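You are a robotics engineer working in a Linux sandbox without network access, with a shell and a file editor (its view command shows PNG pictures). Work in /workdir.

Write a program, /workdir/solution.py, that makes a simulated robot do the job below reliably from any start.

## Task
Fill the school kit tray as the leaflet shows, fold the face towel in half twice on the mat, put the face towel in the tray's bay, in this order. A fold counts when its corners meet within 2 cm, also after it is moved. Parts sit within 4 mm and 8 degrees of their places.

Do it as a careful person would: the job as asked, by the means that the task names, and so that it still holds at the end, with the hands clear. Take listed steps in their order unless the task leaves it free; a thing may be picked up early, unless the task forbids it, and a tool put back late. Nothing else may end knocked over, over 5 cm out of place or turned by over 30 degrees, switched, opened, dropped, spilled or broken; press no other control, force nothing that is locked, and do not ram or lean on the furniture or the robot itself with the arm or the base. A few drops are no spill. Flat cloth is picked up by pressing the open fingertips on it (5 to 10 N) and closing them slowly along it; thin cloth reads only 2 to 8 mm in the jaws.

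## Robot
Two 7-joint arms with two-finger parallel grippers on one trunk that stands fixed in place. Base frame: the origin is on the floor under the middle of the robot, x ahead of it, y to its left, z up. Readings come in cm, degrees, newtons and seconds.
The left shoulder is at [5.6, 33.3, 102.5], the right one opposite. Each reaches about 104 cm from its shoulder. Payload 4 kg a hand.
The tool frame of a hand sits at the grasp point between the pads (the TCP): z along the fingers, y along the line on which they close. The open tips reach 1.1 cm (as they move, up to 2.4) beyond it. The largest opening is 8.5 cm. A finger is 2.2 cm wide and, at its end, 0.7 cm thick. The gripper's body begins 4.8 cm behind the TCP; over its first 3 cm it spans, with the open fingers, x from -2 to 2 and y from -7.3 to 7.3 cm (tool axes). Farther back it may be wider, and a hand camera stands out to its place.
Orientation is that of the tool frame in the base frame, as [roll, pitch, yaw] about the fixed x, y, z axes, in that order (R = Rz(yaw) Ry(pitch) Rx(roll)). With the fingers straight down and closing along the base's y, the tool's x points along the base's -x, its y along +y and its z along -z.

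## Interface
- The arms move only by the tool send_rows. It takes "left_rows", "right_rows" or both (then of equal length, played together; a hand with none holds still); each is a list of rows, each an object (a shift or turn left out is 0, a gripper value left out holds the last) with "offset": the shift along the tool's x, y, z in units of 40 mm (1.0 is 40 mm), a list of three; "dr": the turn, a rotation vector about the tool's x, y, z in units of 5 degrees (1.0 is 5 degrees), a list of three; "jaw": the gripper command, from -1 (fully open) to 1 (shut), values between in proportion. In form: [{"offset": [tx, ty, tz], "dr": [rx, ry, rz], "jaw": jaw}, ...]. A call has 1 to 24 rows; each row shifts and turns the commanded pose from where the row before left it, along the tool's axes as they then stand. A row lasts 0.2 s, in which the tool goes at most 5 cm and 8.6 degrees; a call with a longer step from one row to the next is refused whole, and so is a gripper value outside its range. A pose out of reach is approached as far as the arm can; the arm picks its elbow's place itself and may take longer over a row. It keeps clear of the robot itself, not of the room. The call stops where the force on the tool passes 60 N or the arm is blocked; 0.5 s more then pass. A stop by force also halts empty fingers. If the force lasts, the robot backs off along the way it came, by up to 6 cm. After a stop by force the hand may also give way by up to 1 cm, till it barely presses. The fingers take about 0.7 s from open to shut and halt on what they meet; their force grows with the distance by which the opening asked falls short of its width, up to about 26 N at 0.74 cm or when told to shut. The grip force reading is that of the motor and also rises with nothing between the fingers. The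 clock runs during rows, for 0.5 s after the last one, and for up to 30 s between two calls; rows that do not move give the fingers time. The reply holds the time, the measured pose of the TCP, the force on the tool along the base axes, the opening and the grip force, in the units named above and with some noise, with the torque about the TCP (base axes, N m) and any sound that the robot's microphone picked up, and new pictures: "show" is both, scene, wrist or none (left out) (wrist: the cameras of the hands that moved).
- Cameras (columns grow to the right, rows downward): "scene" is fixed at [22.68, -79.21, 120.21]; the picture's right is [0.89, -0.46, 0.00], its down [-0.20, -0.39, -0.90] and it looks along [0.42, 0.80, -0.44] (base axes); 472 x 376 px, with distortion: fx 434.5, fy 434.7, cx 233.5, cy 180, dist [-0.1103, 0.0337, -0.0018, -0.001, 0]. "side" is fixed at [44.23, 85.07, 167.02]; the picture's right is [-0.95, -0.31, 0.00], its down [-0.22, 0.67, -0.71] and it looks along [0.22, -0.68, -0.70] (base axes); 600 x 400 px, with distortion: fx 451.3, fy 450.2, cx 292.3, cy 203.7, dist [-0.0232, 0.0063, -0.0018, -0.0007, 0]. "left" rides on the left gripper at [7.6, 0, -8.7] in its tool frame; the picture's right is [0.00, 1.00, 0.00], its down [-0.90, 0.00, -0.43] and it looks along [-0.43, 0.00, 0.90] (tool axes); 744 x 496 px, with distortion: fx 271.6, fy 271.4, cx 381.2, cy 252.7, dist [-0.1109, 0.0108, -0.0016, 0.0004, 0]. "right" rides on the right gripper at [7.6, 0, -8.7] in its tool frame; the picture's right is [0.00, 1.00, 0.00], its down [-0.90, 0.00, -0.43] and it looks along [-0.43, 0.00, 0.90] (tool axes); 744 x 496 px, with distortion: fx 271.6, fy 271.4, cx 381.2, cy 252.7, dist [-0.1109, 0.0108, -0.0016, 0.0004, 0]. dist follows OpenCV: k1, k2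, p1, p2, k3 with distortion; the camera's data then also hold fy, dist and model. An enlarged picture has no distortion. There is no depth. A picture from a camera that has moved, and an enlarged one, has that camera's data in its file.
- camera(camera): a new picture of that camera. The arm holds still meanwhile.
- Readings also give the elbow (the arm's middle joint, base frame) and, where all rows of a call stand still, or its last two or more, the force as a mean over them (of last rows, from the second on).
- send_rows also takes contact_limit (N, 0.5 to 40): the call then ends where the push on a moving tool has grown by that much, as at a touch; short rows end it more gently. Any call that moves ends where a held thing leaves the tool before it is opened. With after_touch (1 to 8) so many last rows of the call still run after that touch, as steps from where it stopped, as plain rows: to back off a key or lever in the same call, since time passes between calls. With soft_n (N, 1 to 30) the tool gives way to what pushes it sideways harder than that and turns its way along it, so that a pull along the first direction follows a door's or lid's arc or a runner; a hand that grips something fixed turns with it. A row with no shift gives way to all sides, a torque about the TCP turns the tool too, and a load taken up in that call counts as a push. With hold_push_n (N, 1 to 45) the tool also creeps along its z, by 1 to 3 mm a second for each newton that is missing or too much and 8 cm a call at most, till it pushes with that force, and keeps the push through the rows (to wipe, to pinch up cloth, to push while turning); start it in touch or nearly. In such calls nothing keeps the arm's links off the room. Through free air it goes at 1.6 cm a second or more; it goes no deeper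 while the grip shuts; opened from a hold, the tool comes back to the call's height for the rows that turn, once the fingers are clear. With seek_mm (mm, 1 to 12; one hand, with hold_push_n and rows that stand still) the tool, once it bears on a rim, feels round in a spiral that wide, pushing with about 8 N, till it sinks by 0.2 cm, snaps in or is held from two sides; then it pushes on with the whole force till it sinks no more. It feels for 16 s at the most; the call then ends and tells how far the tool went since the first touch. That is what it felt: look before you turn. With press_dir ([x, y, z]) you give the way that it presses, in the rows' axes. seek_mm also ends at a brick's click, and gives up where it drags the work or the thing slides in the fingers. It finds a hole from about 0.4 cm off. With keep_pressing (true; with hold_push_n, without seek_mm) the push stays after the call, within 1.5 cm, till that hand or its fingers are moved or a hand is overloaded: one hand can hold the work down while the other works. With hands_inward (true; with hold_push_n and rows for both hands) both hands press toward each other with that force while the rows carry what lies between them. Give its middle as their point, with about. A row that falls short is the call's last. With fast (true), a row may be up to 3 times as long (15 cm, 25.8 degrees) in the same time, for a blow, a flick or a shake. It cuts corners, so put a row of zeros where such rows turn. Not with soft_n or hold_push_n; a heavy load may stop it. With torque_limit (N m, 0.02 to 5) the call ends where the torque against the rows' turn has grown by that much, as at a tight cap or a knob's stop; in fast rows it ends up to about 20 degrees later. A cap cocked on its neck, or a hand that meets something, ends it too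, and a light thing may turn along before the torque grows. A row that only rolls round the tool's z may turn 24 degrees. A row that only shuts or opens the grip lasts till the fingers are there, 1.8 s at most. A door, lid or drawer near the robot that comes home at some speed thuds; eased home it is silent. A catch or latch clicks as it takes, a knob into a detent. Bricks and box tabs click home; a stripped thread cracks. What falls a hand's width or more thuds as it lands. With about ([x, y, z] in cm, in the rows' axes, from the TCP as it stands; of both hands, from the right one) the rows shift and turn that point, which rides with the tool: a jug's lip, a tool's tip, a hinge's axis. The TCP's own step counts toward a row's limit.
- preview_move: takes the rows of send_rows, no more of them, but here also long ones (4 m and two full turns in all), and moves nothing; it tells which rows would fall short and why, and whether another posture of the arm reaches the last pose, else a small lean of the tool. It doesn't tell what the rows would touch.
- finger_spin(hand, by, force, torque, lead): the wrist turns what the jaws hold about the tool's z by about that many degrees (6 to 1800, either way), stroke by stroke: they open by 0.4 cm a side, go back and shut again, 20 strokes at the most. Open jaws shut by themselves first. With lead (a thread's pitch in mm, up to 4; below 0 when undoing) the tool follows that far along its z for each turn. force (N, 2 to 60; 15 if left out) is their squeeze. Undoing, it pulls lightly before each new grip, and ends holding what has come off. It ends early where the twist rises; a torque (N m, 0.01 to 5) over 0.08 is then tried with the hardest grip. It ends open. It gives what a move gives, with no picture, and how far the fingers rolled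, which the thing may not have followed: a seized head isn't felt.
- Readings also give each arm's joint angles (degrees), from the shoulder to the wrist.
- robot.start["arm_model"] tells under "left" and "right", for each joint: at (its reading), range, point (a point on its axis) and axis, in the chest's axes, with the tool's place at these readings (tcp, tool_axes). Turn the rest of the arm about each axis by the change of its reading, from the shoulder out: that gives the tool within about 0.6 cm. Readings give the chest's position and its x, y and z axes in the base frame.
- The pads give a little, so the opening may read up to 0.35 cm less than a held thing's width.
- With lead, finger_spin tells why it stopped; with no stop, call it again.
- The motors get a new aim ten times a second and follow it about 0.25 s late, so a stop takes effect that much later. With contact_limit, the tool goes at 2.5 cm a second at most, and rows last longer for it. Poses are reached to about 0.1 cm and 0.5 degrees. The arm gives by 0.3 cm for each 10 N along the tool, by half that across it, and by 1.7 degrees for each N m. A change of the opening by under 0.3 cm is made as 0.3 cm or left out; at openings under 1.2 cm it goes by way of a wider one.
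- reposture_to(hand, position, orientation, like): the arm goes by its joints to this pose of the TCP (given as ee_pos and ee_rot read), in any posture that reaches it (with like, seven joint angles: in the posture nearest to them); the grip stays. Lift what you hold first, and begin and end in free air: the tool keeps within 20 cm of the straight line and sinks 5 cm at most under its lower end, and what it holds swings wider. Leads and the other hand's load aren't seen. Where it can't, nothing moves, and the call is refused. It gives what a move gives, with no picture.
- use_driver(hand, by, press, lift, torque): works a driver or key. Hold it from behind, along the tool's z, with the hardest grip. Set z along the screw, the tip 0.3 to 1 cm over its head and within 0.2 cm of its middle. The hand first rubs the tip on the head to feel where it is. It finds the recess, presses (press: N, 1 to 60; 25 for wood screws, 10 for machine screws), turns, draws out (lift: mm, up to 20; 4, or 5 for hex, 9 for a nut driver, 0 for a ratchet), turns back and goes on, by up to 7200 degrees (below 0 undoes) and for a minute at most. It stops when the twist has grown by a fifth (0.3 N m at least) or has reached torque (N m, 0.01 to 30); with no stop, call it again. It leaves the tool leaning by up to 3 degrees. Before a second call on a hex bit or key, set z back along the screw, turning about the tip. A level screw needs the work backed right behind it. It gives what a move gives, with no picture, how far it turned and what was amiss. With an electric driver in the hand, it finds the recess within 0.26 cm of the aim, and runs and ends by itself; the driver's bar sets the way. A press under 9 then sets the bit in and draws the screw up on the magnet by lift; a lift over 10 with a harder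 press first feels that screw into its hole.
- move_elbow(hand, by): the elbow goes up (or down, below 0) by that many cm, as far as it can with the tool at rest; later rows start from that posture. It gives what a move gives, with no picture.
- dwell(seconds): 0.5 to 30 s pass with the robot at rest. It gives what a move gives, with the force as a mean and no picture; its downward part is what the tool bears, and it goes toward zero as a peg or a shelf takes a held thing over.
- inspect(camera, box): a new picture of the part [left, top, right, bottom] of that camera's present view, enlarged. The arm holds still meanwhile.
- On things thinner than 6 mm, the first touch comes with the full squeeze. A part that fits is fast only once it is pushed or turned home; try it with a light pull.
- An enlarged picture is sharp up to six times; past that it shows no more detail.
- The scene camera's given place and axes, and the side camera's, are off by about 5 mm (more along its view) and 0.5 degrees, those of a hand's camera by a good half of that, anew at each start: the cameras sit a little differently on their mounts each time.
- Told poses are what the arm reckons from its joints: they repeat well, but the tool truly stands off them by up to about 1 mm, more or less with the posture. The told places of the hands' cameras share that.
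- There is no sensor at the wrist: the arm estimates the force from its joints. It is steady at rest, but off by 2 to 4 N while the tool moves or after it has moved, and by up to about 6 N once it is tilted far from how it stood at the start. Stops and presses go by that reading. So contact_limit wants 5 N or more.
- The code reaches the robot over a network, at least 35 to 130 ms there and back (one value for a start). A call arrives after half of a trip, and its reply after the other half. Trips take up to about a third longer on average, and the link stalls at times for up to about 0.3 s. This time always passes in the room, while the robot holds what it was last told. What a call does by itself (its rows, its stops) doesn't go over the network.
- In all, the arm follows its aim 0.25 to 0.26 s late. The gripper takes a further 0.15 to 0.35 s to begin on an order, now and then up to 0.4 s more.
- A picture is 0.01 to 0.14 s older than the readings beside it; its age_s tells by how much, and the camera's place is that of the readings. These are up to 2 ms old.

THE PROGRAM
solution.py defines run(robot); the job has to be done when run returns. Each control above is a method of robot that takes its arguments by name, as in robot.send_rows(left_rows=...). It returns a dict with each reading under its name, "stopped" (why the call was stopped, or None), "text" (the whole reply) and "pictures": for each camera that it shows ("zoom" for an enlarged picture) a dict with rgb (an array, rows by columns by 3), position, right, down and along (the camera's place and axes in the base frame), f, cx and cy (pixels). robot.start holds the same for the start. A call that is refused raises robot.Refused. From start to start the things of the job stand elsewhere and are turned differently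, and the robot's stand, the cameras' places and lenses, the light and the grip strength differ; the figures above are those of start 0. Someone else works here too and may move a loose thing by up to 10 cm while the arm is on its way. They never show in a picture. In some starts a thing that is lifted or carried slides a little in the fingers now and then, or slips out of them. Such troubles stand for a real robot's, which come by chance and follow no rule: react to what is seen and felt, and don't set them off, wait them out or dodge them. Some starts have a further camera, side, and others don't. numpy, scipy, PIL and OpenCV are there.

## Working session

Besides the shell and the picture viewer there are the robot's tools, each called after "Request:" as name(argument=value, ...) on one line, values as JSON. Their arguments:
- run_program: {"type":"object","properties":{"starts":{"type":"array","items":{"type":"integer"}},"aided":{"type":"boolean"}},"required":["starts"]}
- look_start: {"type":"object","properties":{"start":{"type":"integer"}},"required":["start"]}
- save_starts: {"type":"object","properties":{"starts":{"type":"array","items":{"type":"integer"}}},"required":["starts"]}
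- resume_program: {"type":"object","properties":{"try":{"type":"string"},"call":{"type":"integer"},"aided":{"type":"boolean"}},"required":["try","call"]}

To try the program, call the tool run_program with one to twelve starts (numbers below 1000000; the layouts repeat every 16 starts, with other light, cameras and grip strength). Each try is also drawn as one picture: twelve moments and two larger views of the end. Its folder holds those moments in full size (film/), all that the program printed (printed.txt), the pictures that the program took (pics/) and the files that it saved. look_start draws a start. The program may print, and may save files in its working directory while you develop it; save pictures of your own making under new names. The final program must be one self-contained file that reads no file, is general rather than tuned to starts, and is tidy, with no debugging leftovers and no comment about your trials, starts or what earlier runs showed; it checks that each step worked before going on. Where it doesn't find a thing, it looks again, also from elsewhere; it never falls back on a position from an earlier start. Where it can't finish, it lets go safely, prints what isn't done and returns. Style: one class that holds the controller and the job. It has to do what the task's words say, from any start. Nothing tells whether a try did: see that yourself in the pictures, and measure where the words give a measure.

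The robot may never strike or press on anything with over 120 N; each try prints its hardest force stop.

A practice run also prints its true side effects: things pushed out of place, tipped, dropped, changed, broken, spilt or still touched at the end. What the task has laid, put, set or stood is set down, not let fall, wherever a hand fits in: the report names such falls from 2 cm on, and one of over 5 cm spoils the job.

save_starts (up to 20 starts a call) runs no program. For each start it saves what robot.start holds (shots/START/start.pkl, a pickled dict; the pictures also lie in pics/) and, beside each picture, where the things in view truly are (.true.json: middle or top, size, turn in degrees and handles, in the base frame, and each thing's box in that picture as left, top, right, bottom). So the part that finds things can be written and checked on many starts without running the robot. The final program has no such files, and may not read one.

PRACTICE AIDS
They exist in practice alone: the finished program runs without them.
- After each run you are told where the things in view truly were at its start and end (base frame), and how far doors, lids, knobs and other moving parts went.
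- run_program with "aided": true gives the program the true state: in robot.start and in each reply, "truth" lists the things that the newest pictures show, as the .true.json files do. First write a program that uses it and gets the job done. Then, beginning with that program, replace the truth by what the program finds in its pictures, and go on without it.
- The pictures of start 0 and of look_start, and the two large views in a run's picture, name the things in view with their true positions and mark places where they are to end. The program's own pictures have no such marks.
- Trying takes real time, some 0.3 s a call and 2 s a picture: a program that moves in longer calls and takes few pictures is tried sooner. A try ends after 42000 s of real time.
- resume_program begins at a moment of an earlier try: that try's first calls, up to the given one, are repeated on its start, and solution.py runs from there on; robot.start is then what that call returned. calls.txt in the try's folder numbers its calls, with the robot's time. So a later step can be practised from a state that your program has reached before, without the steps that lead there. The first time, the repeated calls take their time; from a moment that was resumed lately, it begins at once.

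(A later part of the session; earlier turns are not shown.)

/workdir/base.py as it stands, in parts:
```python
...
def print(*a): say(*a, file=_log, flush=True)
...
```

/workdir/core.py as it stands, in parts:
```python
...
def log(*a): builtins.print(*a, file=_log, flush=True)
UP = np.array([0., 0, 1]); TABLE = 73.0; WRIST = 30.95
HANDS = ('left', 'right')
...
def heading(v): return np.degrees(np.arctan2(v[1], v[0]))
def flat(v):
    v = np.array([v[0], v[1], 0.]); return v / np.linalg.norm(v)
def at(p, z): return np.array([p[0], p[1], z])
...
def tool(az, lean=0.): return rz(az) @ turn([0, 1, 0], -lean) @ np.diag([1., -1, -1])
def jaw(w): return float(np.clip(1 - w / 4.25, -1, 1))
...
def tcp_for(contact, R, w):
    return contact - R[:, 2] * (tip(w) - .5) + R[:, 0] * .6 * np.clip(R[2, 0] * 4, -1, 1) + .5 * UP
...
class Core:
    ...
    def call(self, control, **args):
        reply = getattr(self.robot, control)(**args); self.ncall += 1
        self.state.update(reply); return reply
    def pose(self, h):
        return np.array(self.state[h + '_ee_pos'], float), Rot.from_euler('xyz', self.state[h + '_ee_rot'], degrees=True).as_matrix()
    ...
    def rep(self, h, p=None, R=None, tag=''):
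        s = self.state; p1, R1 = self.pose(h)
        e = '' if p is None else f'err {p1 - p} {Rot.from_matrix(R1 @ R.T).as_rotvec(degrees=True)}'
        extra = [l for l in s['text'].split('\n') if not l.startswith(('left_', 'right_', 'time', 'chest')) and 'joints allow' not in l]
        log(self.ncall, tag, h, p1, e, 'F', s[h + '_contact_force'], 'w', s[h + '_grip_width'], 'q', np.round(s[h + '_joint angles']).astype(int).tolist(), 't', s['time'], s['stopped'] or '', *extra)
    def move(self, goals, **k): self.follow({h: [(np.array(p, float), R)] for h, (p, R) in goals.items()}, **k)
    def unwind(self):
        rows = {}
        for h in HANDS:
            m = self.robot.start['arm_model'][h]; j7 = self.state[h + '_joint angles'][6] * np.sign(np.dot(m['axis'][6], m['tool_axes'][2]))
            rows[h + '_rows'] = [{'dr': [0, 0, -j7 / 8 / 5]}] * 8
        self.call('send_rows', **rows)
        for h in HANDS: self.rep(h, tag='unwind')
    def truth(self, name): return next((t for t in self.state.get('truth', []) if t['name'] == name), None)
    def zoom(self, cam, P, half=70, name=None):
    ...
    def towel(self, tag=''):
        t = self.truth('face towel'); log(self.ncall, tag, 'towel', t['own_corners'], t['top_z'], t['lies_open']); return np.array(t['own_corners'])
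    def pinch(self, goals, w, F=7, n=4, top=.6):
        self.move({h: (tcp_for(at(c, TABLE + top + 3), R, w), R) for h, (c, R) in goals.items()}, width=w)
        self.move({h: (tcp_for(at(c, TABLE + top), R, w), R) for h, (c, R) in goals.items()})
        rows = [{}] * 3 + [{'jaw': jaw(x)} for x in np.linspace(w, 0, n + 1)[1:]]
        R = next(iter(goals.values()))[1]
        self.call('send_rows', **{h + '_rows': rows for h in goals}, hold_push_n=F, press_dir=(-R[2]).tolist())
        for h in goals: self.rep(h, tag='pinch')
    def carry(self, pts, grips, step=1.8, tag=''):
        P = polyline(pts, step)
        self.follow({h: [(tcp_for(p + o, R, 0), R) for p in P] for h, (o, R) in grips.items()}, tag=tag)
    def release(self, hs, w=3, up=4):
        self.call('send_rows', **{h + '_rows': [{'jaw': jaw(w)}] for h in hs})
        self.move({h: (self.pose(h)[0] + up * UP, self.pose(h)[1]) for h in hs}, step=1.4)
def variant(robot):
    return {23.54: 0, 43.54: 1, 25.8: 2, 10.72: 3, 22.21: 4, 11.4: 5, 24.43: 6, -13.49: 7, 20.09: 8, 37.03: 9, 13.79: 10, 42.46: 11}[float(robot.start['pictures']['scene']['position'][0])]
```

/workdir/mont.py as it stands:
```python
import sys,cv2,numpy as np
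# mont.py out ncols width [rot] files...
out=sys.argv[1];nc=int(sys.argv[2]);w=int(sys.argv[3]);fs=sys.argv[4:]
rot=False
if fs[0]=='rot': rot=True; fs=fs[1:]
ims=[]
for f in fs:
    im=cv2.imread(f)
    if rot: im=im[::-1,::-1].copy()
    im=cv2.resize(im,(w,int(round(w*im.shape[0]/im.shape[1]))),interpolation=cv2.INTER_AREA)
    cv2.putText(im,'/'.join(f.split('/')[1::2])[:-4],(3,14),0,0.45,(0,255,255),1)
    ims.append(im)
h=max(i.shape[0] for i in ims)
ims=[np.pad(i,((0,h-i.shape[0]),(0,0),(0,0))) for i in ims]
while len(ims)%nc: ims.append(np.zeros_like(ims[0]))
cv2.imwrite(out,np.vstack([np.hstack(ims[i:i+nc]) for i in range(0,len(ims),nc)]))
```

```bash
cd /workdir; ls runs/011_start5/pics; cat runs/011_start5/log.txt | cut -c1-210; python3 mont.py v/m.png 4 400 $(for s in 5 21 37 53 69 85 101 117 133 149 165 181; do ls runs/011_start$s/pics/*_left.png | sed -n 2p; done)
```

```text
000_left.json
000_left.png
000_right.json
000_right.png
000_scene.json
000_scene.png
000_side.json
000_side.png
010_zoom.json
010_zoom.png
016_left.json
016_left.png
026_left.json
026_left.png
032_right.json
032_right.png
033_zoom.json
033_zoom.png
039_right.json
039_right.png
042_right.json
042_right.png
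047_right.json
047_right.png
1 unwind left [ 32.04  72.38 101.98]  F [1.0, 0.4, 0.4] w 8.5 q [-92, 38, -66, 80, 35, 84, -26] t 2.6 
1 unwind right [ 52.59 -13.5   99.23]  F [0.3, -0.6, 2.0] w 8.5 q [62, 48, 82, 80, -47, 91, 53] t 2.6 
1 start towel [[55.7, 24.0, 73.3], [55.6, -6.3, 73.4], [86.0, -6.9, 73.3], [86.0, 23.3, 73.6]] 73.6 1.0
2  left [57.37 22.59 79.02] err [ 0.07 -0.08  0.24] [-0.3   0.2  -0.05] F [0.3, -0.4, 1.0] w 4.51 q [-30, 72, -76, 89, 65, 69, 37] t 7.0 
2  right [57.26 -5.18 78.73] err [ 0.06 -0.2  -0.05] [ 0.1  -0.1  -0.23] F [0.0, -2.4, 0.1] w 4.51 q [52, 60, 56, 83, -63, 68, 107] t 7.0 
3  left [57.23 22.71 75.81] err [-0.07  0.04  0.03] [ 0.1  -0.1   0.11] F [0.4, -0.7, 1.2] w 4.51 q [-29, 74, -73, 91, 68, 66, 35] t 7.9 
3  right [57.18 -4.99 75.74] err [-0.02 -0.01 -0.04] [-0.3   0.    0.19] F [0.2, -1.6, -0.3] w 4.51 q [52, 63, 55, 83, -65, 66, 108] t 7.9 
4 pinch left [57.44 22.59 75.72]  F [1.0, -1.3, 6.7] w 0.63 q [-29, 74, -73, 91, 68, 65, 36] t 16.2 
4 pinch right [57.32 -4.84 75.85]  F [1.6, -0.3, 6.8] w 0.45 q [51, 63, 54, 83, -65, 65, 109] t 16.2 
5  left [ 54.98  24.52 105.51] err [-0.02  0.   -0.41] [0.1  0.3  0.25] F [1.3, -3.2, -0.5] w 0.45 q [-32, 51, -90, 71, 46, 95, 46] t 19.4 
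5  right [ 55.15  -3.4  105.55] err [ 0.15  0.12 -0.37] [-0.2   0.39 -0.23] F [1.6, -0.4, -0.2] w 0.35 q [54, 43, 65, 60, -48, 97, 87] t 19.4 
6  left [71.99 24.39 88.32] err [-0.01 -0.13 -0.1 ] [ 0.    0.2  -0.33] F [0.3, -2.6, 0.6] w 0.45 q [-15, 72, -76, 43, 59, 90, 63] t 22.6 
6  right [71.86 -3.47 88.39] err [-0.14  0.05 -0.03] [ 0.    0.3  -0.15] F [1.3, 0.6, -0.6] w 0.35 q [29, 70, 53, 24, -59, 94, 79] t 22.6 
7 half towel [[71.9, 25.1, 85.9], [71.8, -4.0, 86.7], [58.5, -4.9, 73.3], [58.7, 25.3, 73.3]] 87.0 0.54
8  left [61.3  24.15 76.93] err [-0.   -0.07  0.01] [ 0.   -0.1   0.12] F [0.4, -4.7, 0.7] w 0.45 q [-28, 75, -74, 81, 66, 70, 43] t 25.1 
8  right [61.34 -3.89 76.95] err [ 0.04 -0.07  0.03] [ 0.2  -0.29  0.55] F [-0.3, -0.8, -0.6] w 0.35 q [48, 65, 54, 72, -64, 70, 104] t 25.1 
10  left [61.29 24.26 80.98] err [-0.03  0.01  0.05] [0. 0. 0.] F [0.0, 0.1, -1.5] w 3.04 q [-28, 72, -76, 80, 62, 72, 44] t 27.6 
10  right [61.4  -3.92 80.89] err [0.04 0.07 0.09] [0. 0. 0.] F [0.4, -1.9, -0.4] w 3.01 q [48, 62, 57, 71, -62, 73, 101] t 27.6 
11  left [58.01 26.49 91.92] err [ 0.01 -0.01 -0.08] [ 0.  -0.1  0.3] F [1.1, 0.2, 0.2] w 3.04 q [-31, 41, -64, 103, 60, 51, -58] t 30.6 
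11  right [57.98 -5.5  91.93] err [-0.02  0.   -0.07] [0.09 0.3  0.03] F [-0.1, -2.4, -1.3] w 2.97 q [74, 58, 85, 90, -63, 67, 15] t 30.6 
12 f1 towel [[58.9, 23.9, 74.0], [59.3, -5.3, 74.8], [58.7, -5.1, 73.3], [58.9, 25.1, 73.3]] 74.9 0.53
13  right [ 55.02 -30.01  95.09] err [ 0.02 -0.01  0.09] [ 0.09 -0.3   0.23] F [1.0, -1.7, -0.7] w 2.97 q [58, 43, 88, 110, -61, 61, 52] t 32.5 
14  left [66.24 22.85 79.3 ] err [-0.02 -0.07 -0.03] [ 0.1   0.2  -0.27] F [1.7, -0.3, 0.5] w 4.55 q [-17, 60, -53, 86, 67, 52, -57] t 33.9 
15  left [66.3  22.98 76.38] err [0.04 0.06 0.05] [ 0.1  -0.1   0.33] F [1.3, 0.1, 0.6] w 4.51 q [-16, 62, -52, 87, 70, 50, -60] t 34.8 
16 pinch left [66.34 22.83 76.17]  F [1.0, -0.7, 7.3] w 0.8 q [-16, 63, -51, 87, 70, 49, -60] t 42.6 
17  left [ 66.09  17.76 105.19] err [-0.    0.26 -0.28] [-0.   0.2  0.3] F [0.9, -0.9, -0.9] w 0.77 q [-10, 46, -64, 60, 50, 84, -42] t 45.7 
18  left [66.05  0.42 88.5 ] err [-0.04 -0.08  0.03] [-0.1  -0.3  -0.23] F [1.4, -0.1, 0.5] w 0.77 q [11, 60, -55, 61, 60, 71, -61] t 48.9 
19 half towel [[59.3, 3.5, 87.1], [61.7, 14.9, 73.3], [61.0, 16.5, 73.5], [61.3, 5.5, 86.1]] 88.1 0.28
20  left [68.55 13.03 77.74] err [-0.09  0.03 -0.03] [-0.1   0.2  -0.23] F [2.4, -1.1, 0.9] w 0.77 q [-4, 65, -52, 74, 66, 56, -60] t 51.6 
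22  left [68.56 12.98 81.81] err [-0.08 -0.02  0.03] [0. 0. 0.] F [1.3, -0.5, -0.2] w 3.46 q [-4, 62, -54, 73, 63, 60, -57] t 53.9 
23  left [54.97 34.82 95.  ] err [-0.03 -0.18  0.  ] [0.09 0.   0.13] F [2.0, -0.5, 1.1] w 3.46 q [-49, 37, -72, 106, 55, 51, -45] t 56.9 
23  right [60.22  4.9  89.94] err [ 0.22 -0.1  -0.06] [ 0.09  0.3  -0.26] F [0.0, -1.6, 0.6] w 2.97 q [77, 67, 85, 78, -66, 65, 0] t 56.9 
24 f2 towel [[61.1, 15.4, 74.9], [62.0, 14.6, 73.3], [61.1, 16.1, 73.6], [62.5, 16.5, 74.0]] 77.2 0.27
26  right [69.    4.27 79.92] err [-0.03  0.17  0.08] [-0.09 -0.3   0.07] F [0.4, -1.6, 1.3] w 6.47 q [61, 76, 77, 60, -70, 66, -4] t 59.2 
27  right [69.01  4.04 76.77] err [-0.02 -0.06 -0.07] [-0.   0.2 -0. ] F [0.3, -1.7, -0.6] w 6.47 q [60, 78, 75, 60, -72, 63, -3] t 60.1 
28 pinch right [69.08  4.35 76.61]  F [-0.1, 1.0, 10.3] w 1.89 q [60, 78, 74, 61, -71, 62, -3] t 64.8 
29 pinched towel [[61.3, 13.4, 74.9], [62.2, 12.7, 73.3], [61.3, 14.2, 73.7], [62.7, 14.6, 74.1]] 78.1 0.21
30  right [ 65.55 -25.34  77.18] err [0.03 0.71 0.41] [1.41 0.2  0.31] F [-2.1, 9.0, 13.7] w 1.78 q [44, 65, 67, 98, -84, 54, 53] t 69.9 
31 laid towel [[58.2, -15.6, 75.4], [58.9, -15.8, 73.7], [58.5, -14.4, 74.2], [59.9, -14.0, 74.8]] 78.2 0.21
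33  right [ 65.38 -26.18  82.4 ] err [-0.18 -0.96 -1.11] [-1.88  0.6  -0.47] F [0.5, -1.7, -1.4] w 5.04 q [46, 61, 72, 96, -76, 57, 47] t 74.4 
34  right [ 59.99 -20.86  91.91] err [-0.01  0.14 -0.09] [-0.19 -0.1  -0.07] F [1.8, -2.1, -0.6] w 5.04 q [60, 52, 82, 100, -65, 61, 37] t 75.7 
35 end towel [[57.8, -15.4, 75.3], [58.9, -15.9, 73.7], [58.4, -14.4, 74.2], [59.6, -13.8, 74.7]] 78.1 0.23
```

View /workdir/v/m.png

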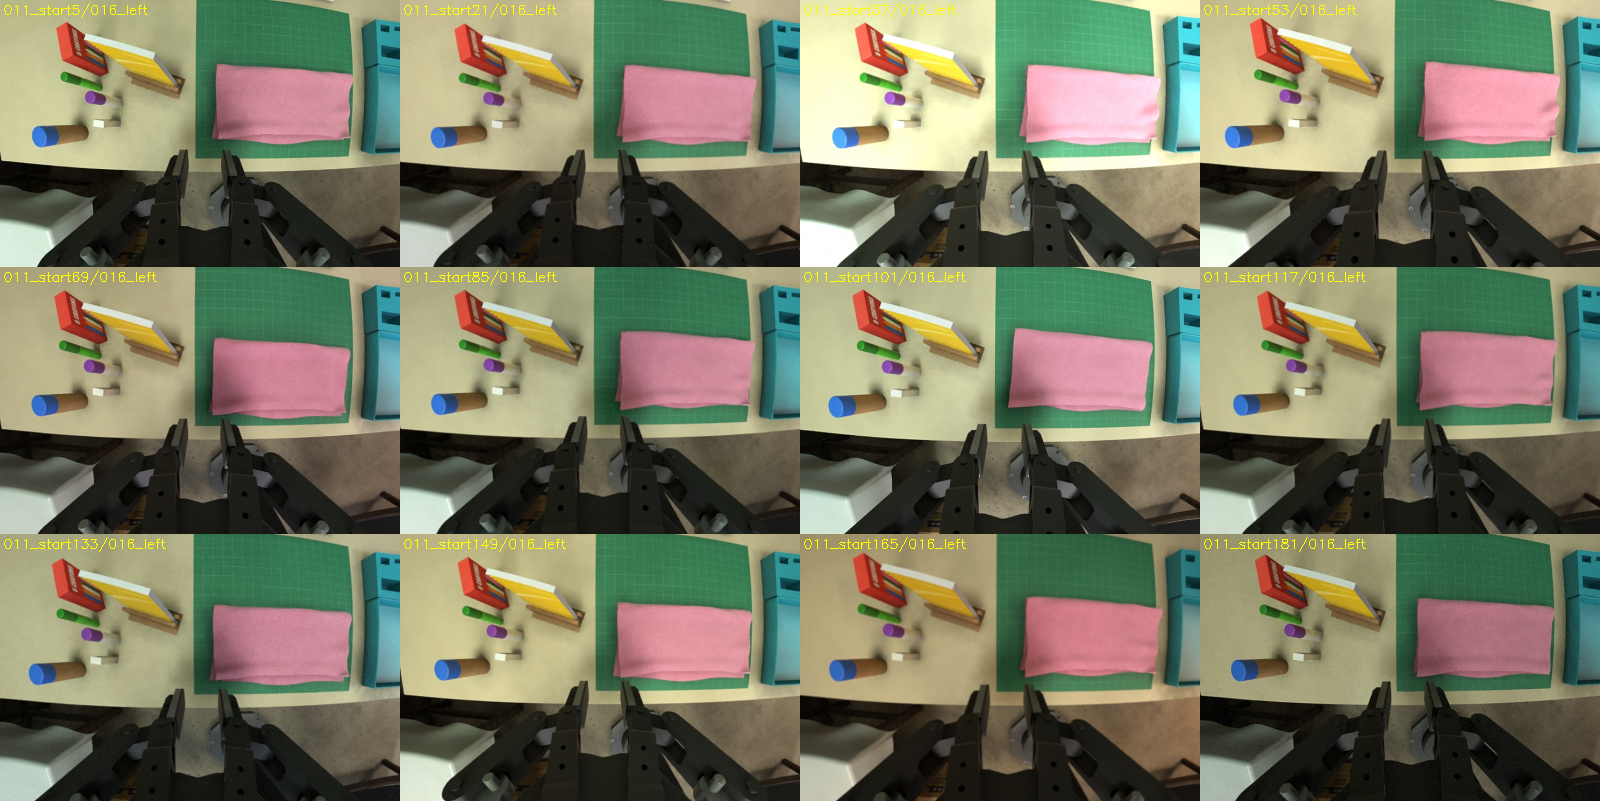

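```bash
cd /workdir; python3 mont.py v/m.png 4 400 $(for s in 5 21 37 53 69 85 101 117 133 149 165 181; do ls runs/011_start$s/pics/*_right.png | tail -4 | head -1; done); python3 - <<'E'
import cv2,glob,numpy as np
ims=[]
for k in (-4,-1):
  for s in (5,21,37,53,69,85,101,117,133,149,165,181):
    f=sorted(glob.glob(f'/workdir/runs/011_start{s}/pics/*_right.png'))[k]; im=cv2.imread(f)
    im=im[20:320,200:520]; im=cv2.resize(im,None,fx=.83,fy=.83); cv2.putText(im,str(s),(3,14),0,.5,(0,0,0)); ims.append(im)
cv2.imwrite('/workdir/v/m.png',np.vstack([np.hstack(ims[i:i+6]) for i in range(0,24,6)]))
E
```

```text
(no output)
```

View /workdir/v/m.png

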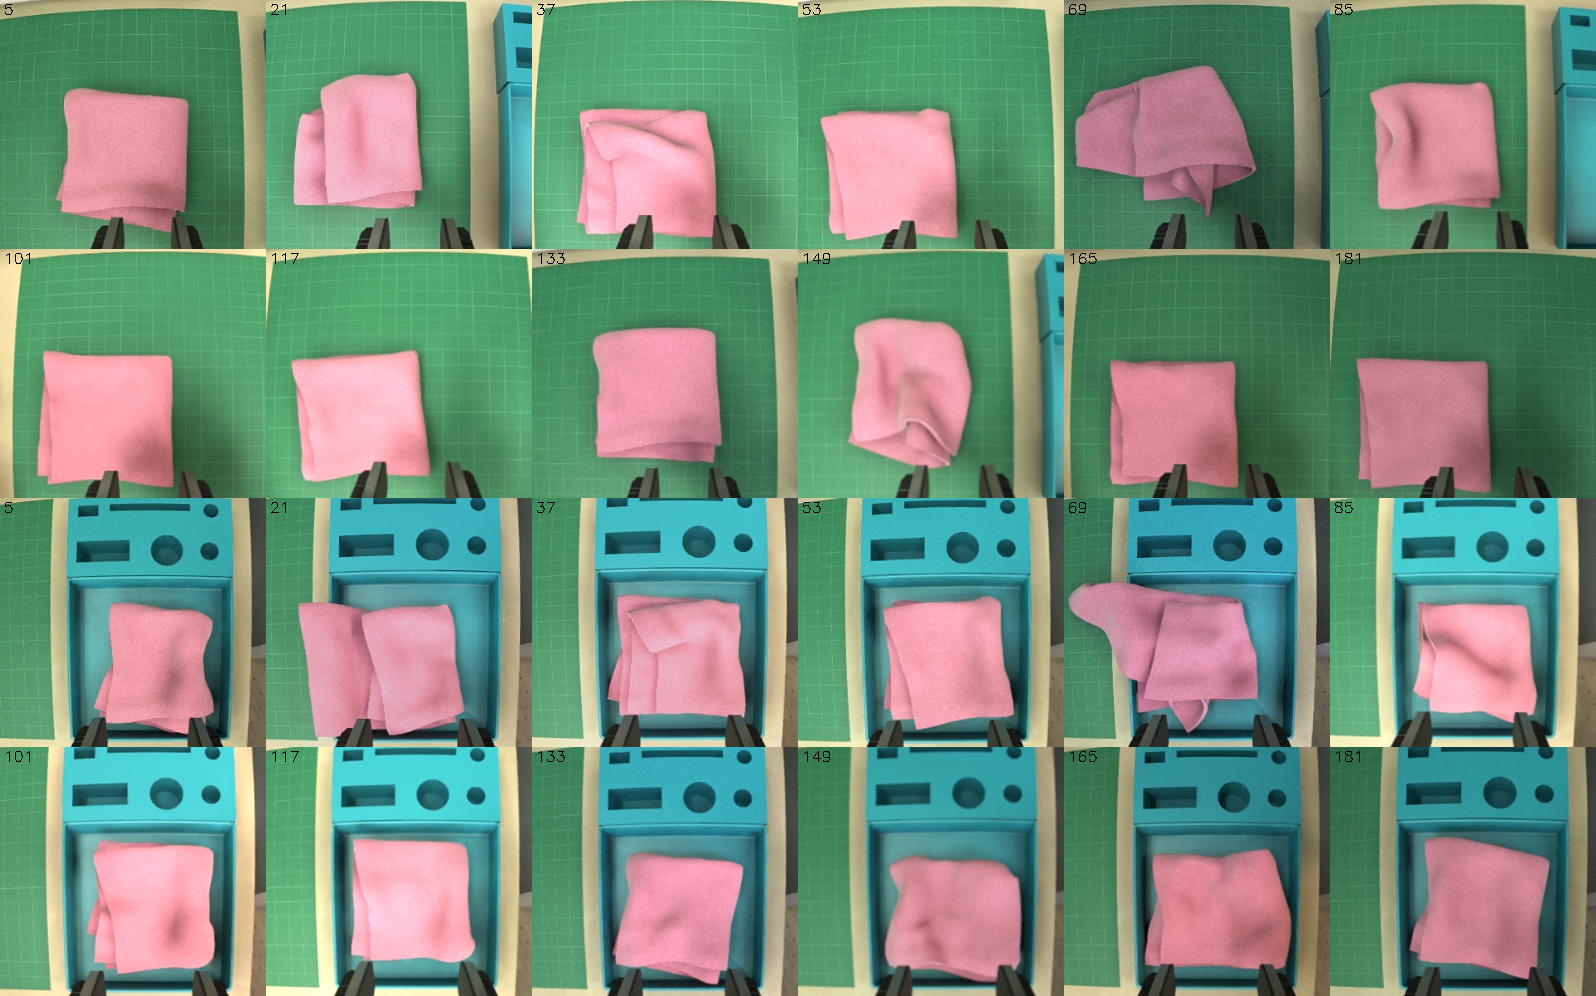

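```bash
cd /workdir; cat > tw.py <<'E'
import sys,re,ast,numpy as np
np.set_printoptions(suppress=True,precision=1,linewidth=200)
for d in sys.argv[1:]:
    print(d)
    for l in open(d+'/log.txt'):
        m=re.match(r'(\d+) (\S+) towel (\[\[.*\]\]) (\S+) (\S+)',l)
        if m and m[2] not in('start','half','f1'):
            C=np.array(ast.literal_eval(m[3])); D=np.linalg.norm(C[:,None,:2]-C[None,:,:2],axis=2).max()
            print('  %-8s'%m[2],' '.join('%5.1f%5.1f%5.1f |'%(*(c-C.mean(0))[:2],c[2]-73) for c in C),'mean',C.mean(0)[:2],'max %.1f'%D,m[4],m[5])
        if ' pinch ' in l: print('   ',l.split(' F ')[0].split()[2],re.search(r'w \S+',l)[0],re.search(r't \S+',l)[0],end='')
        if 'reach' in l or 'left the' in l: print('   !!',l[:40],l[-150:])
E
python3 tw.py runs/011_start{5,53,101,117,165,181,133}; python3 - <<'E'
import json,glob
for s in range(16):
    for f in glob.glob(f'/workdir/shots/{s}/pics/*.true.json'):
        t=[t for t in json.load(open(f))['things'] if t['name']=='face towel']
        if t: print(s,t[0]['own_corners']); break
E
```

```text
runs/011_start5
    left w 0.63 t [57.44    right w 0.45 t [57.32    left w 0.8 t [66.34  f2        -0.6 -0.2  1.9 |   0.3 -1.1  0.3 |  -0.6  0.5  0.6 |   0.8  0.8  1.0 | mean [61.7 15.7] max 2.0 77.2 0.27
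    right w 1.89 t [69.08  pinched   -0.6 -0.3  1.9 |   0.3 -1.0  0.3 |  -0.6  0.5  0.7 |   0.8  0.9  1.1 | mean [61.9 13.7] max 2.0 78.1 0.21
  laid      -0.7 -0.7  2.4 |   0.0 -0.9  0.7 |  -0.4  0.5  1.2 |   1.0  0.9  1.8 | mean [ 58.9 -14.9] max 2.3 78.2 0.21
  end       -0.9 -0.5  2.3 |   0.2 -1.0  0.7 |  -0.3  0.5  1.2 |   0.9  1.1  1.7 | mean [ 58.7 -14.9] max 2.4 78.1 0.23
runs/011_start53
    left w 0.41 t [57.32    right w 0.41 t [57.42    right w 0.84 t [66.21  f2        -0.1 -0.2  0.8 |  -0.1  0.7  1.4 |  -0.7 -1.5  2.3 |   0.8  1.0  0.3 | mean [58.6 19.6] max 2.9 77.0 0.28
    right w 1.36 t [65.95  pinched   -0.1 -0.2  0.8 |  -0.1  0.8  1.4 |  -0.4 -1.7  2.2 |   0.7  1.0  0.3 | mean [58.5 17.4] max 2.9 77.7 0.23
  laid      -0.1  0.3  1.2 |   0.0  0.4  1.8 |  -0.8 -2.8  2.5 |   0.9  2.0  0.7 | mean [ 58.6 -14.7] max 5.1 78.3 0.23
  end        0.1  0.3  1.0 |  -0.0  0.5  1.6 |  -1.2 -2.6  2.5 |   1.2  1.9  0.7 | mean [ 58.3 -14.6] max 5.1 77.4 0.26
runs/011_start101
    left w 0.48 t [57.46    right w 0.45 t [57.32    right w 0.96 t [65.74  f2        -0.7  0.0  0.7 |   0.3  0.9  1.6 |  -0.1 -1.2  2.3 |   0.4  0.2  0.3 | mean [58.9 23.3] max 2.1 76.7 0.28
    right w 1.41 t [65.94  pinched   -0.8  0.0  0.7 |   0.3  0.9  1.6 |   0.1 -1.2  2.3 |   0.3  0.2  0.3 | mean [59. 21.] max 2.1 77.3 0.21
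  laid      -1.7 -0.5  0.7 |   0.0  0.8  1.9 |  -1.1 -2.2  2.3 |   2.7  1.8  0.7 | mean [ 59.9 -14.9] max 5.5 77.9 0.23
  end       -1.4 -0.5  0.7 |  -0.3  0.8  1.6 |  -1.7 -2.2  1.8 |   3.3  1.8  0.7 | mean [ 59.3 -14.9] max 6.4 77.8 0.26
runs/011_start117
    left w 0.59 t [57.52    right w 0.68 t [57.36    right w 1.05 t [66.64  f2        -0.5  0.1  0.4 |  -0.2  0.7  1.1 |  -0.2 -1.4  2.3 |   1.0  0.8  0.3 | mean [58.3 20.9] max 2.5 76.7 0.27
    right w 1.43 t [65.95  pinched   -0.6  0.1  0.5 |  -0.2  0.6  1.1 |  -0.0 -1.4  2.3 |   1.0  0.8  0.3 | mean [58.8 19.1] max 2.4 77.5 0.22
  laid      -1.5  0.5  0.7 |  -0.0  1.8  1.4 |  -0.6 -0.8  2.1 |   2.1 -1.5  0.6 | mean [ 60.8 -14.7] max 4.1 79.4 0.21
  end       -1.3  0.4  0.7 |  -0.4  1.8  1.3 |  -1.0 -0.8  2.0 |   2.8 -1.6  0.6 | mean [ 60.  -14.5] max 4.7 77.8 0.25
runs/011_start165
    left w 0.4 t [57.46    right w 0.44 t [57.34    right w 0.72 t [66.18  f2        -0.8 -0.3  0.6 |  -0.4  0.7  1.3 |   0.6 -1.0  2.3 |   0.7  0.6  0.3 | mean [58.3 21.2] max 2.0 77.3 0.27
    right w 1.04 t [65.65  pinched   -0.1  0.3  1.1 |   0.9  0.7  1.6 |  -0.4 -1.8  4.3 |  -0.3  0.8  0.3 | mean [60.1 22.9] max 2.8 79.0 0.23
  laid      -2.3  2.3  0.7 |  -1.3  3.0  1.6 |  -2.7  0.2  4.9 |   6.3 -5.5  0.7 | mean [ 62.  -14.9] max 11.6 79.2 0.24
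  end       -2.3  2.3  0.7 |  -2.6  2.9  1.2 |  -2.4  0.6  2.0 |   7.4 -5.8  0.7 | mean [ 60.9 -14.6] max 13.3 78.9 0.28
runs/011_start181
    left w 0.41 t [57.45    right w 0.44 t [57.34    right w 0.89 t [65.53  f2        -0.6 -0.4  0.8 |   0.6  1.0  1.6 |  -0.1 -0.9  2.2 |   0.2  0.2  0.3 | mean [58.  22.3] max 2.0 76.9 0.27
    right w 1.26 t [65.31  pinched   -0.8  0.3  0.4 |   1.0  0.6  1.6 |  -0.6 -1.1  4.3 |   0.5  0.3  0.3 | mean [60.6 24. ] max 2.3 77.4 0.23
  laid      -1.1  1.1  1.5 |   0.8  1.5  2.7 |  -0.7 -0.4  5.5 |   1.0 -2.1  0.6 | mean [ 61.4 -13.8] max 3.8 78.5 0.23
  end       -1.2  0.8  0.7 |   0.0  1.6  1.3 |  -1.0 -0.2  3.0 |   2.1 -2.4  0.7 | mean [ 60.2 -13.5] max 4.6 77.0 0.26
runs/011_start133
    left w 0.4 t [57.5    right w 0.4 t [57.39    left w 0.8 t [65.2  f2        -0.4 -0.2  1.7 |   0.9 -0.9  0.3 |  -1.1  0.5  0.3 |   0.6  0.4  1.1 | mean [62.7 15.1] max 2.4 76.8 0.26
    right w 1.2 t [70.05  pinched   -0.1 -0.2  3.6 |  -0.2 -0.4  0.3 |  -0.5  0.5  0.5 |   0.9  0.0  1.2 | mean [64.6 16.6] max 1.5 78.4 0.22
  laid      -0.7 -0.6  5.3 |  -0.7 -2.6  0.7 |   0.4  1.9  0.7 |   0.9  1.4  3.9 | mean [ 60.1 -13.6] max 4.6 78.9 0.22
  end       -0.8  0.7  1.6 |   0.0 -3.4  0.7 |   0.5  1.4  0.7 |   0.3  1.3  1.2 | mean [ 59.5 -13.1] max 4.8 77.1 0.24
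0 [[55.6, 11.4, 73.3], [58.6, -18.7, 73.4], [88.8, -16.3, 73.3], [85.9, 13.8, 73.6]]
1 [[55.9, 6.0, 73.3], [57.6, -24.2, 73.4], [88.0, -23.0, 73.3], [86.2, 7.1, 73.6]]
2 [[32.9, 43.3, 73.3], [55.1, 22.8, 73.4], [76.1, 44.7, 73.3], [53.8, 64.8, 74.0]]
3 [[58.3, 10.6, 73.3], [54.7, -19.4, 73.4], [84.8, -23.7, 73.3], [88.4, 6.3, 73.6]]
4 [[53.2, 17.0, 73.3], [57.5, -13.0, 73.4], [87.6, -9.2, 73.3], [83.3, 20.6, 73.6]]
5 [[55.7, 24.0, 73.3], [55.6, -6.3, 73.4], [86.0, -6.9, 73.3], [86.0, 23.3, 73.6]]
6 [[36.1, 46.6, 73.3], [57.2, 24.9, 73.4], [79.4, 45.5, 73.3], [58.4, 67.2, 73.6]]
7 [[36.3, 39.0, 73.3], [60.3, 20.6, 73.4], [79.2, 44.4, 73.3], [55.2, 62.7, 73.6]]
8 [[52.7, 10.5, 73.3], [58.9, -19.1, 73.4], [88.7, -13.4, 73.6], [82.5, 16.1, 73.6]]
9 [[38.5, 44.1, 73.3], [61.5, 24.6, 73.4], [81.6, 47.3, 73.3], [58.6, 66.9, 73.6]]
10 [[56.2, 9.3, 73.3], [54.0, -20.9, 73.4], [84.3, -23.6, 73.3], [86.4, 6.5, 73.6]]
11 [[57.4, 15.0, 73.3], [59.1, -15.1, 73.4], [88.8, -14.1, 75.0], [87.5, 16.1, 74.1]]
12 [[54.2, 17.8, 73.3], [55.9, -12.4, 73.4], [86.3, -11.2, 73.3], [84.5, 18.9, 73.6]]
13 [[53.5, 20.1, 73.3], [54.0, -10.1, 73.4], [84.3, -10.3, 73.3], [83.9, 19.9, 73.6]]
14 [[58.0, 17.8, 73.3], [59.2, -12.4, 73.4], [89.6, -11.8, 73.3], [88.4, 18.4, 73.6]]
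15 [[56.8, 18.5, 73.3], [58.3, -11.5, 73.4], [88.6, -10.5, 73.3], [86.3, 19.6, 73.6]]
```

```bash
cd /workdir; python3 mont.py v/m.png 3 530 runs/011_start{101,117,165}/pics/03?_zoom.png $(for s in 101 117 165; do ls runs/011_start$s/pics/*_right.png | tail -3 | head -1; done) $(for s in 53 117 165; do ls runs/011_start$s/pics/*_right.png | tail -5 | head -1; done)
```

```text
(no output)
```

View /workdir/v/m.png

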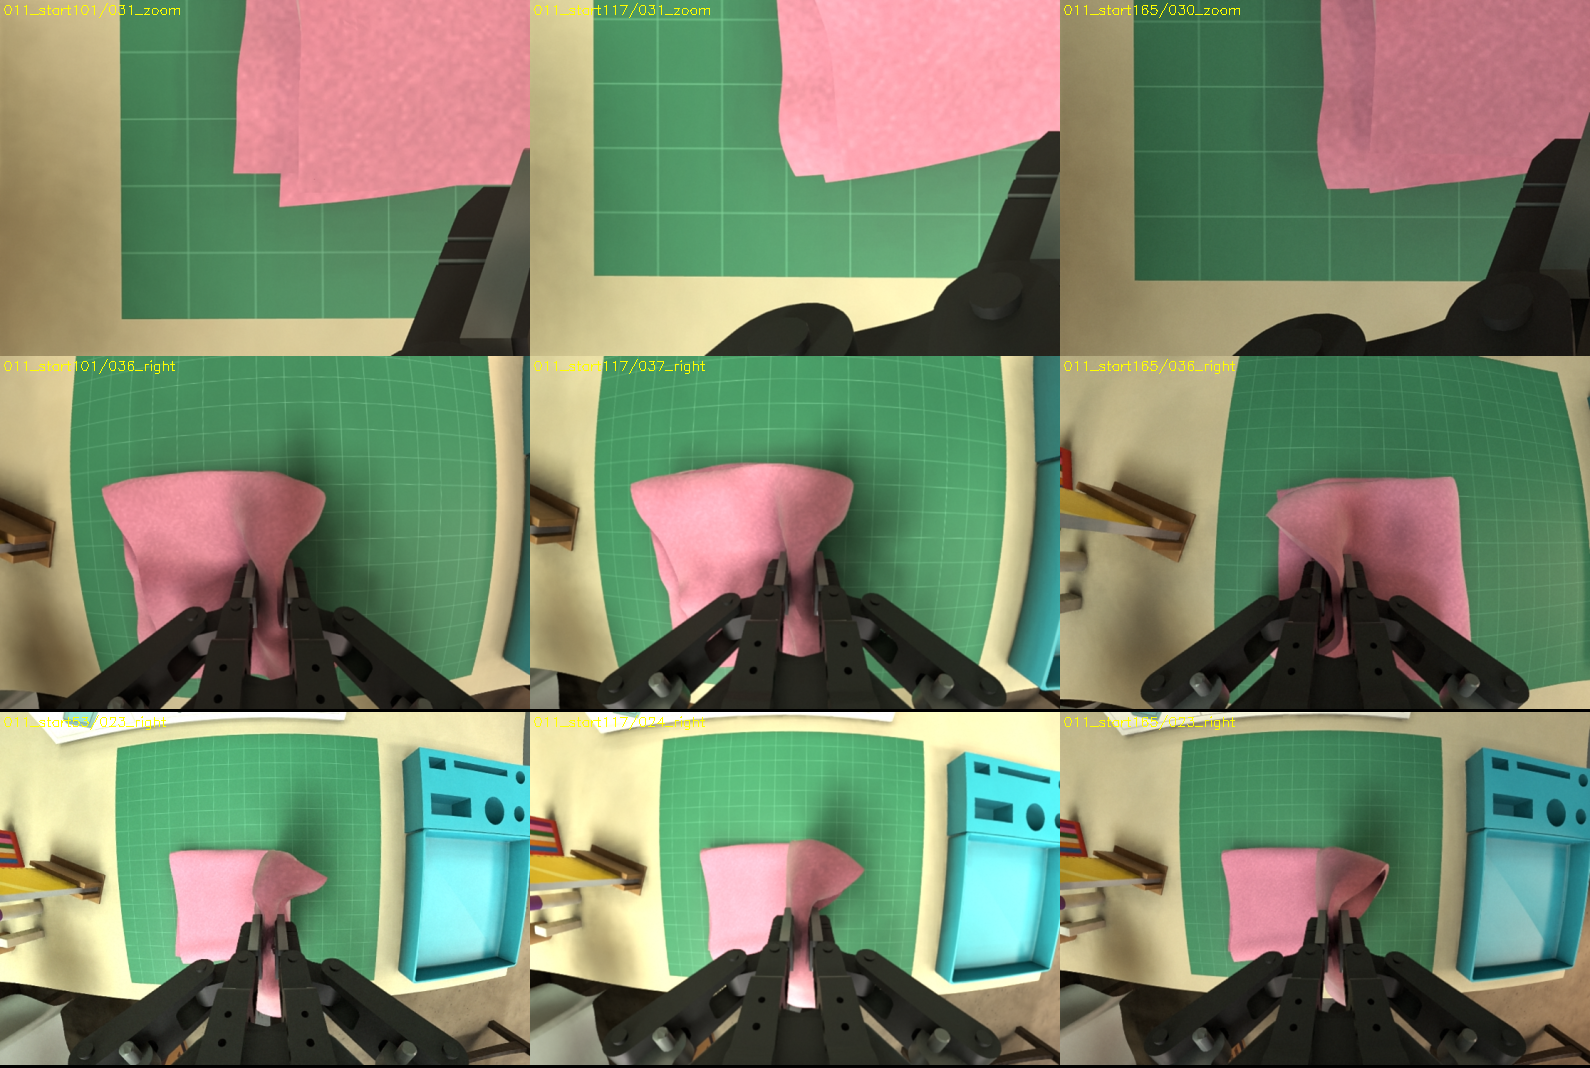

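```bash
cd /workdir; python3 - <<'E'
s=open('core.py').read()
s=s.replace("""        for h in HANDS: self.rep(h, tag='unwind')
""","""        for h in HANDS: self.rep(h, tag='unwind'); self.elbow_up(h)
    def elbow_up(self, h):
        p, R = self.pose(h); S = self.shoulder[h]; a = p - WRIST * R[:, 2] - S; a /= np.linalg.norm(a)
        e = np.array(self.state[h + '_elbow']) - S; c = (e @ a) * a
        gain = c[2] + np.linalg.norm(e - c) * np.hypot(a[0], a[1]) - e[2]
        if gain > 3:
            try: self.call('move_elbow', hand=h, by=float(gain - .3))
            except self.robot.Refused as x: log('refused', x)
            self.rep(h, tag='elbow %.1f' % gain)
""")
s=s.replace("""    def release(self, hs, w=3, up=4):
        self.call('send_rows', **{h + '_rows': [{'jaw': jaw(w)}] for h in hs})
""","""    def release(self, hs, w=3, up=4, wipe=None):
        self.call('send_rows', **{h + '_rows': [{'jaw': jaw(w)}] for h in hs})
        if wipe is not None: self.move({h: (self.pose(h)[0] + wipe, self.pose(h)[1]) for h in hs}, step=1.2)
""")
open('core.py','w').write(s)
E
cat > e1.py <<'E'
Z = lambda k: UP * (TABLE + k)
X, Y = np.array([1., 0, 0]), np.array([0, 1., 0])
def fold1(b, mat, under, shift, wipe, iv=1.2, iu=1.6, w=4.5, slack=.1):
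    C = b.towel('start')
    ev = flat(C[0] - C[1]); L = 30.2; eu = np.cross(ev, UP); az = heading(eu)
    sg = {'left': 1, 'right': -1}
    c0 = {'left': C[0] + iu * eu - iv * ev, 'right': C[1] + iu * eu + iv * ev}
    b.pinch({h: (c0[h], tool(az - 90 * sg[h], 10)) for h in sg}, w)
    grips = {h: (np.array([0, sg[h] * (L / 2 - iv + slack), 0]), tool(-90 * sg[h], 10)) for h in sg}
    x0, y0, _ = (c0['left'] + c0['right']) / 2; y = mat[1]
    if under:
        b.carry([[x0, y0, 73.2], [x0 + 2, y0, 80], [58, y, 97], [55, y, 103.5], [58, y, 101.5], [72, y, 86], [67, y, 82]], grips, 2.2)
        b.call('camera', camera='right')
        C = b.towel('half'); x1 = (C[2, 0] + C[3, 0]) / 2 + iu + 1.2; y1 = (C[2, 1] + C[3, 1]) / 2 + shift
        b.carry([[67, y, 82], [x1 + 3, y1, 78.5], [x1 + 1, y1, 76], [x1, y1, 74.5]], grips, 1.4)
        b.release(sg, wipe=-5 * X if wipe else None)
    else:
        b.carry([[x0, y0, 73.2], [x0 - 1, y0, 78], [51, y, 86], [56, y, 86], [60, y, 83]], grips)
        b.call('camera', camera='right')
        C = b.towel('half'); x1 = (C[2, 0] + C[3, 0]) / 2 - 4.2; y1 = (C[2, 1] + C[3, 1]) / 2 + shift
        b.carry([[60, y, 83], [x1 - 4, y1, 79.5], [x1 - 1.5, y1, 77], [x1, y1, 74.5]], grips, 1.4)
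        b.release(sg, wipe=5 * X if wipe else None)
    b.move({h: ([60, y + sg[h] * 16, 88], tool(-45 * sg[h], 15)) for h in sg})
    b.call('camera', camera='left')
    C = b.towel('f1'); print('U' if under else 'O', 'wipe', wipe, 'f1', (C[0] - C[3]).round(1), (C[1] - C[2]).round(1), end=' ')
    return C
def run(robot):
    b = Core(robot); t0 = time.time(); var = variant(robot); mat = np.array(b.truth('mat')['top'])
    b.unwind()
    under = var % 2; wipe = var // 2 % 2; pos = [7.2, 5.5, 4][var // 4]; T = [0, 1, 2, 3, 1, 2, 3, 0, 2, 3, 0, 1][var]
    C = fold1(b, mat, under, 1.4 if under else 1.0, wipe)
    A = at((C[0] + C[3]) / 2, 0); B = at((C[1] + C[2]) / 2, 0); w = 4.5
    ev = flat(A - B); eu = np.cross(ev, UP); az = heading(eu); ins = w / 2 - .65; inward = eu if under else -eu
    h = 'right'; c = B + ins * ev + pos * inward
    b.move({'left': ([50, 40, 95], tool(0, 10)), 'right': (c + Z(10), tool(az, 15))})
    b.pinch({h: (c, tool(az, 15))}, w, top=1.1); g = {h: (0, tool(az, 25))}
    b.carry([c + Z(.5), c + .5 * ev + Z(5), c + 6 * ev + Z(10.5), c + 12 * ev + Z(12), c + 15 * ev + Z(10)], g)
    b.call('camera', camera=h)
    C = b.towel('half'); e = at((C[0] + C[3]) / 2, 0) - (2 * ins + .6) * ev + pos * inward
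    g = {h: (0, tool(az, 30))}
    b.carry([c + 15 * ev + Z(10), e - 3.5 * ev + Z(7), e - 1.2 * ev + Z(4.5), e + Z(2.5)], g, 1.4)
    b.release([h], 3.5, wipe=5 * ev if wipe else None)
    b.move({'right': (at(e - 8 * ev, 88), tool(az, 25))})
    b.call('camera', camera='right')
    C = b.towel('f2')
    mid = at(C.mean(0), 0) + 7.2 * inward - 7.0 * ev
    bay = at(b.truth("tray's bay")['top'], 0); w = [8.4, 6.5][T % 2]
    R = tool(az, 20) if T < 2 else tool(az + 90, 25); R1 = tool(0, 10) if T < 2 else tool(90, 10)
    b.move({h: (mid + Z(10), R)})
    b.pinch({h: (mid, R)}, w, top=2.2, F=9, n=4); g = {h: (0, R)}
    z0 = b.pose(h)[0][2] - tcp_for(Z(0), R, 0)[2]
    b.call('camera', camera='right'); b.towel('pinched')
    b.carry([mid + Z(z0), mid + Z(11)], g); b.call('camera', camera='scene'); b.towel('lifted')
    b.move({h: (tcp_for(bay + Z(11), R1, 0), R1)}, step=3); g = {h: (0, R1)}
    b.carry([bay + Z(11), bay + Z(z0 + 1)], g, 1.5)
    b.call('camera', camera='right'); b.towel('laid')
    b.call('send_rows', right_rows=[{}] * 2 + [{'jaw': jaw(x)} for x in np.linspace(2, w, 4)[1:]], hold_push_n=5, press_dir=(-R1[2]).tolist()); b.rep(h, tag='spread')
    b.move({h: (b.pose(h)[0] + 6 * UP, R1)}, step=2)
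    b.move({'right': ([60, bay[1], 92], tool(0, 20))})
    b.call('camera', camera='right')
    C = b.towel('end'); print('pos', pos, 'T', T, round(time.time() - t0))
E
cat core.py e1.py > solution.py; sed -i "s/re.search(r't .S+',l)\[0\],//" tw.py
```

```text
(no output)
```

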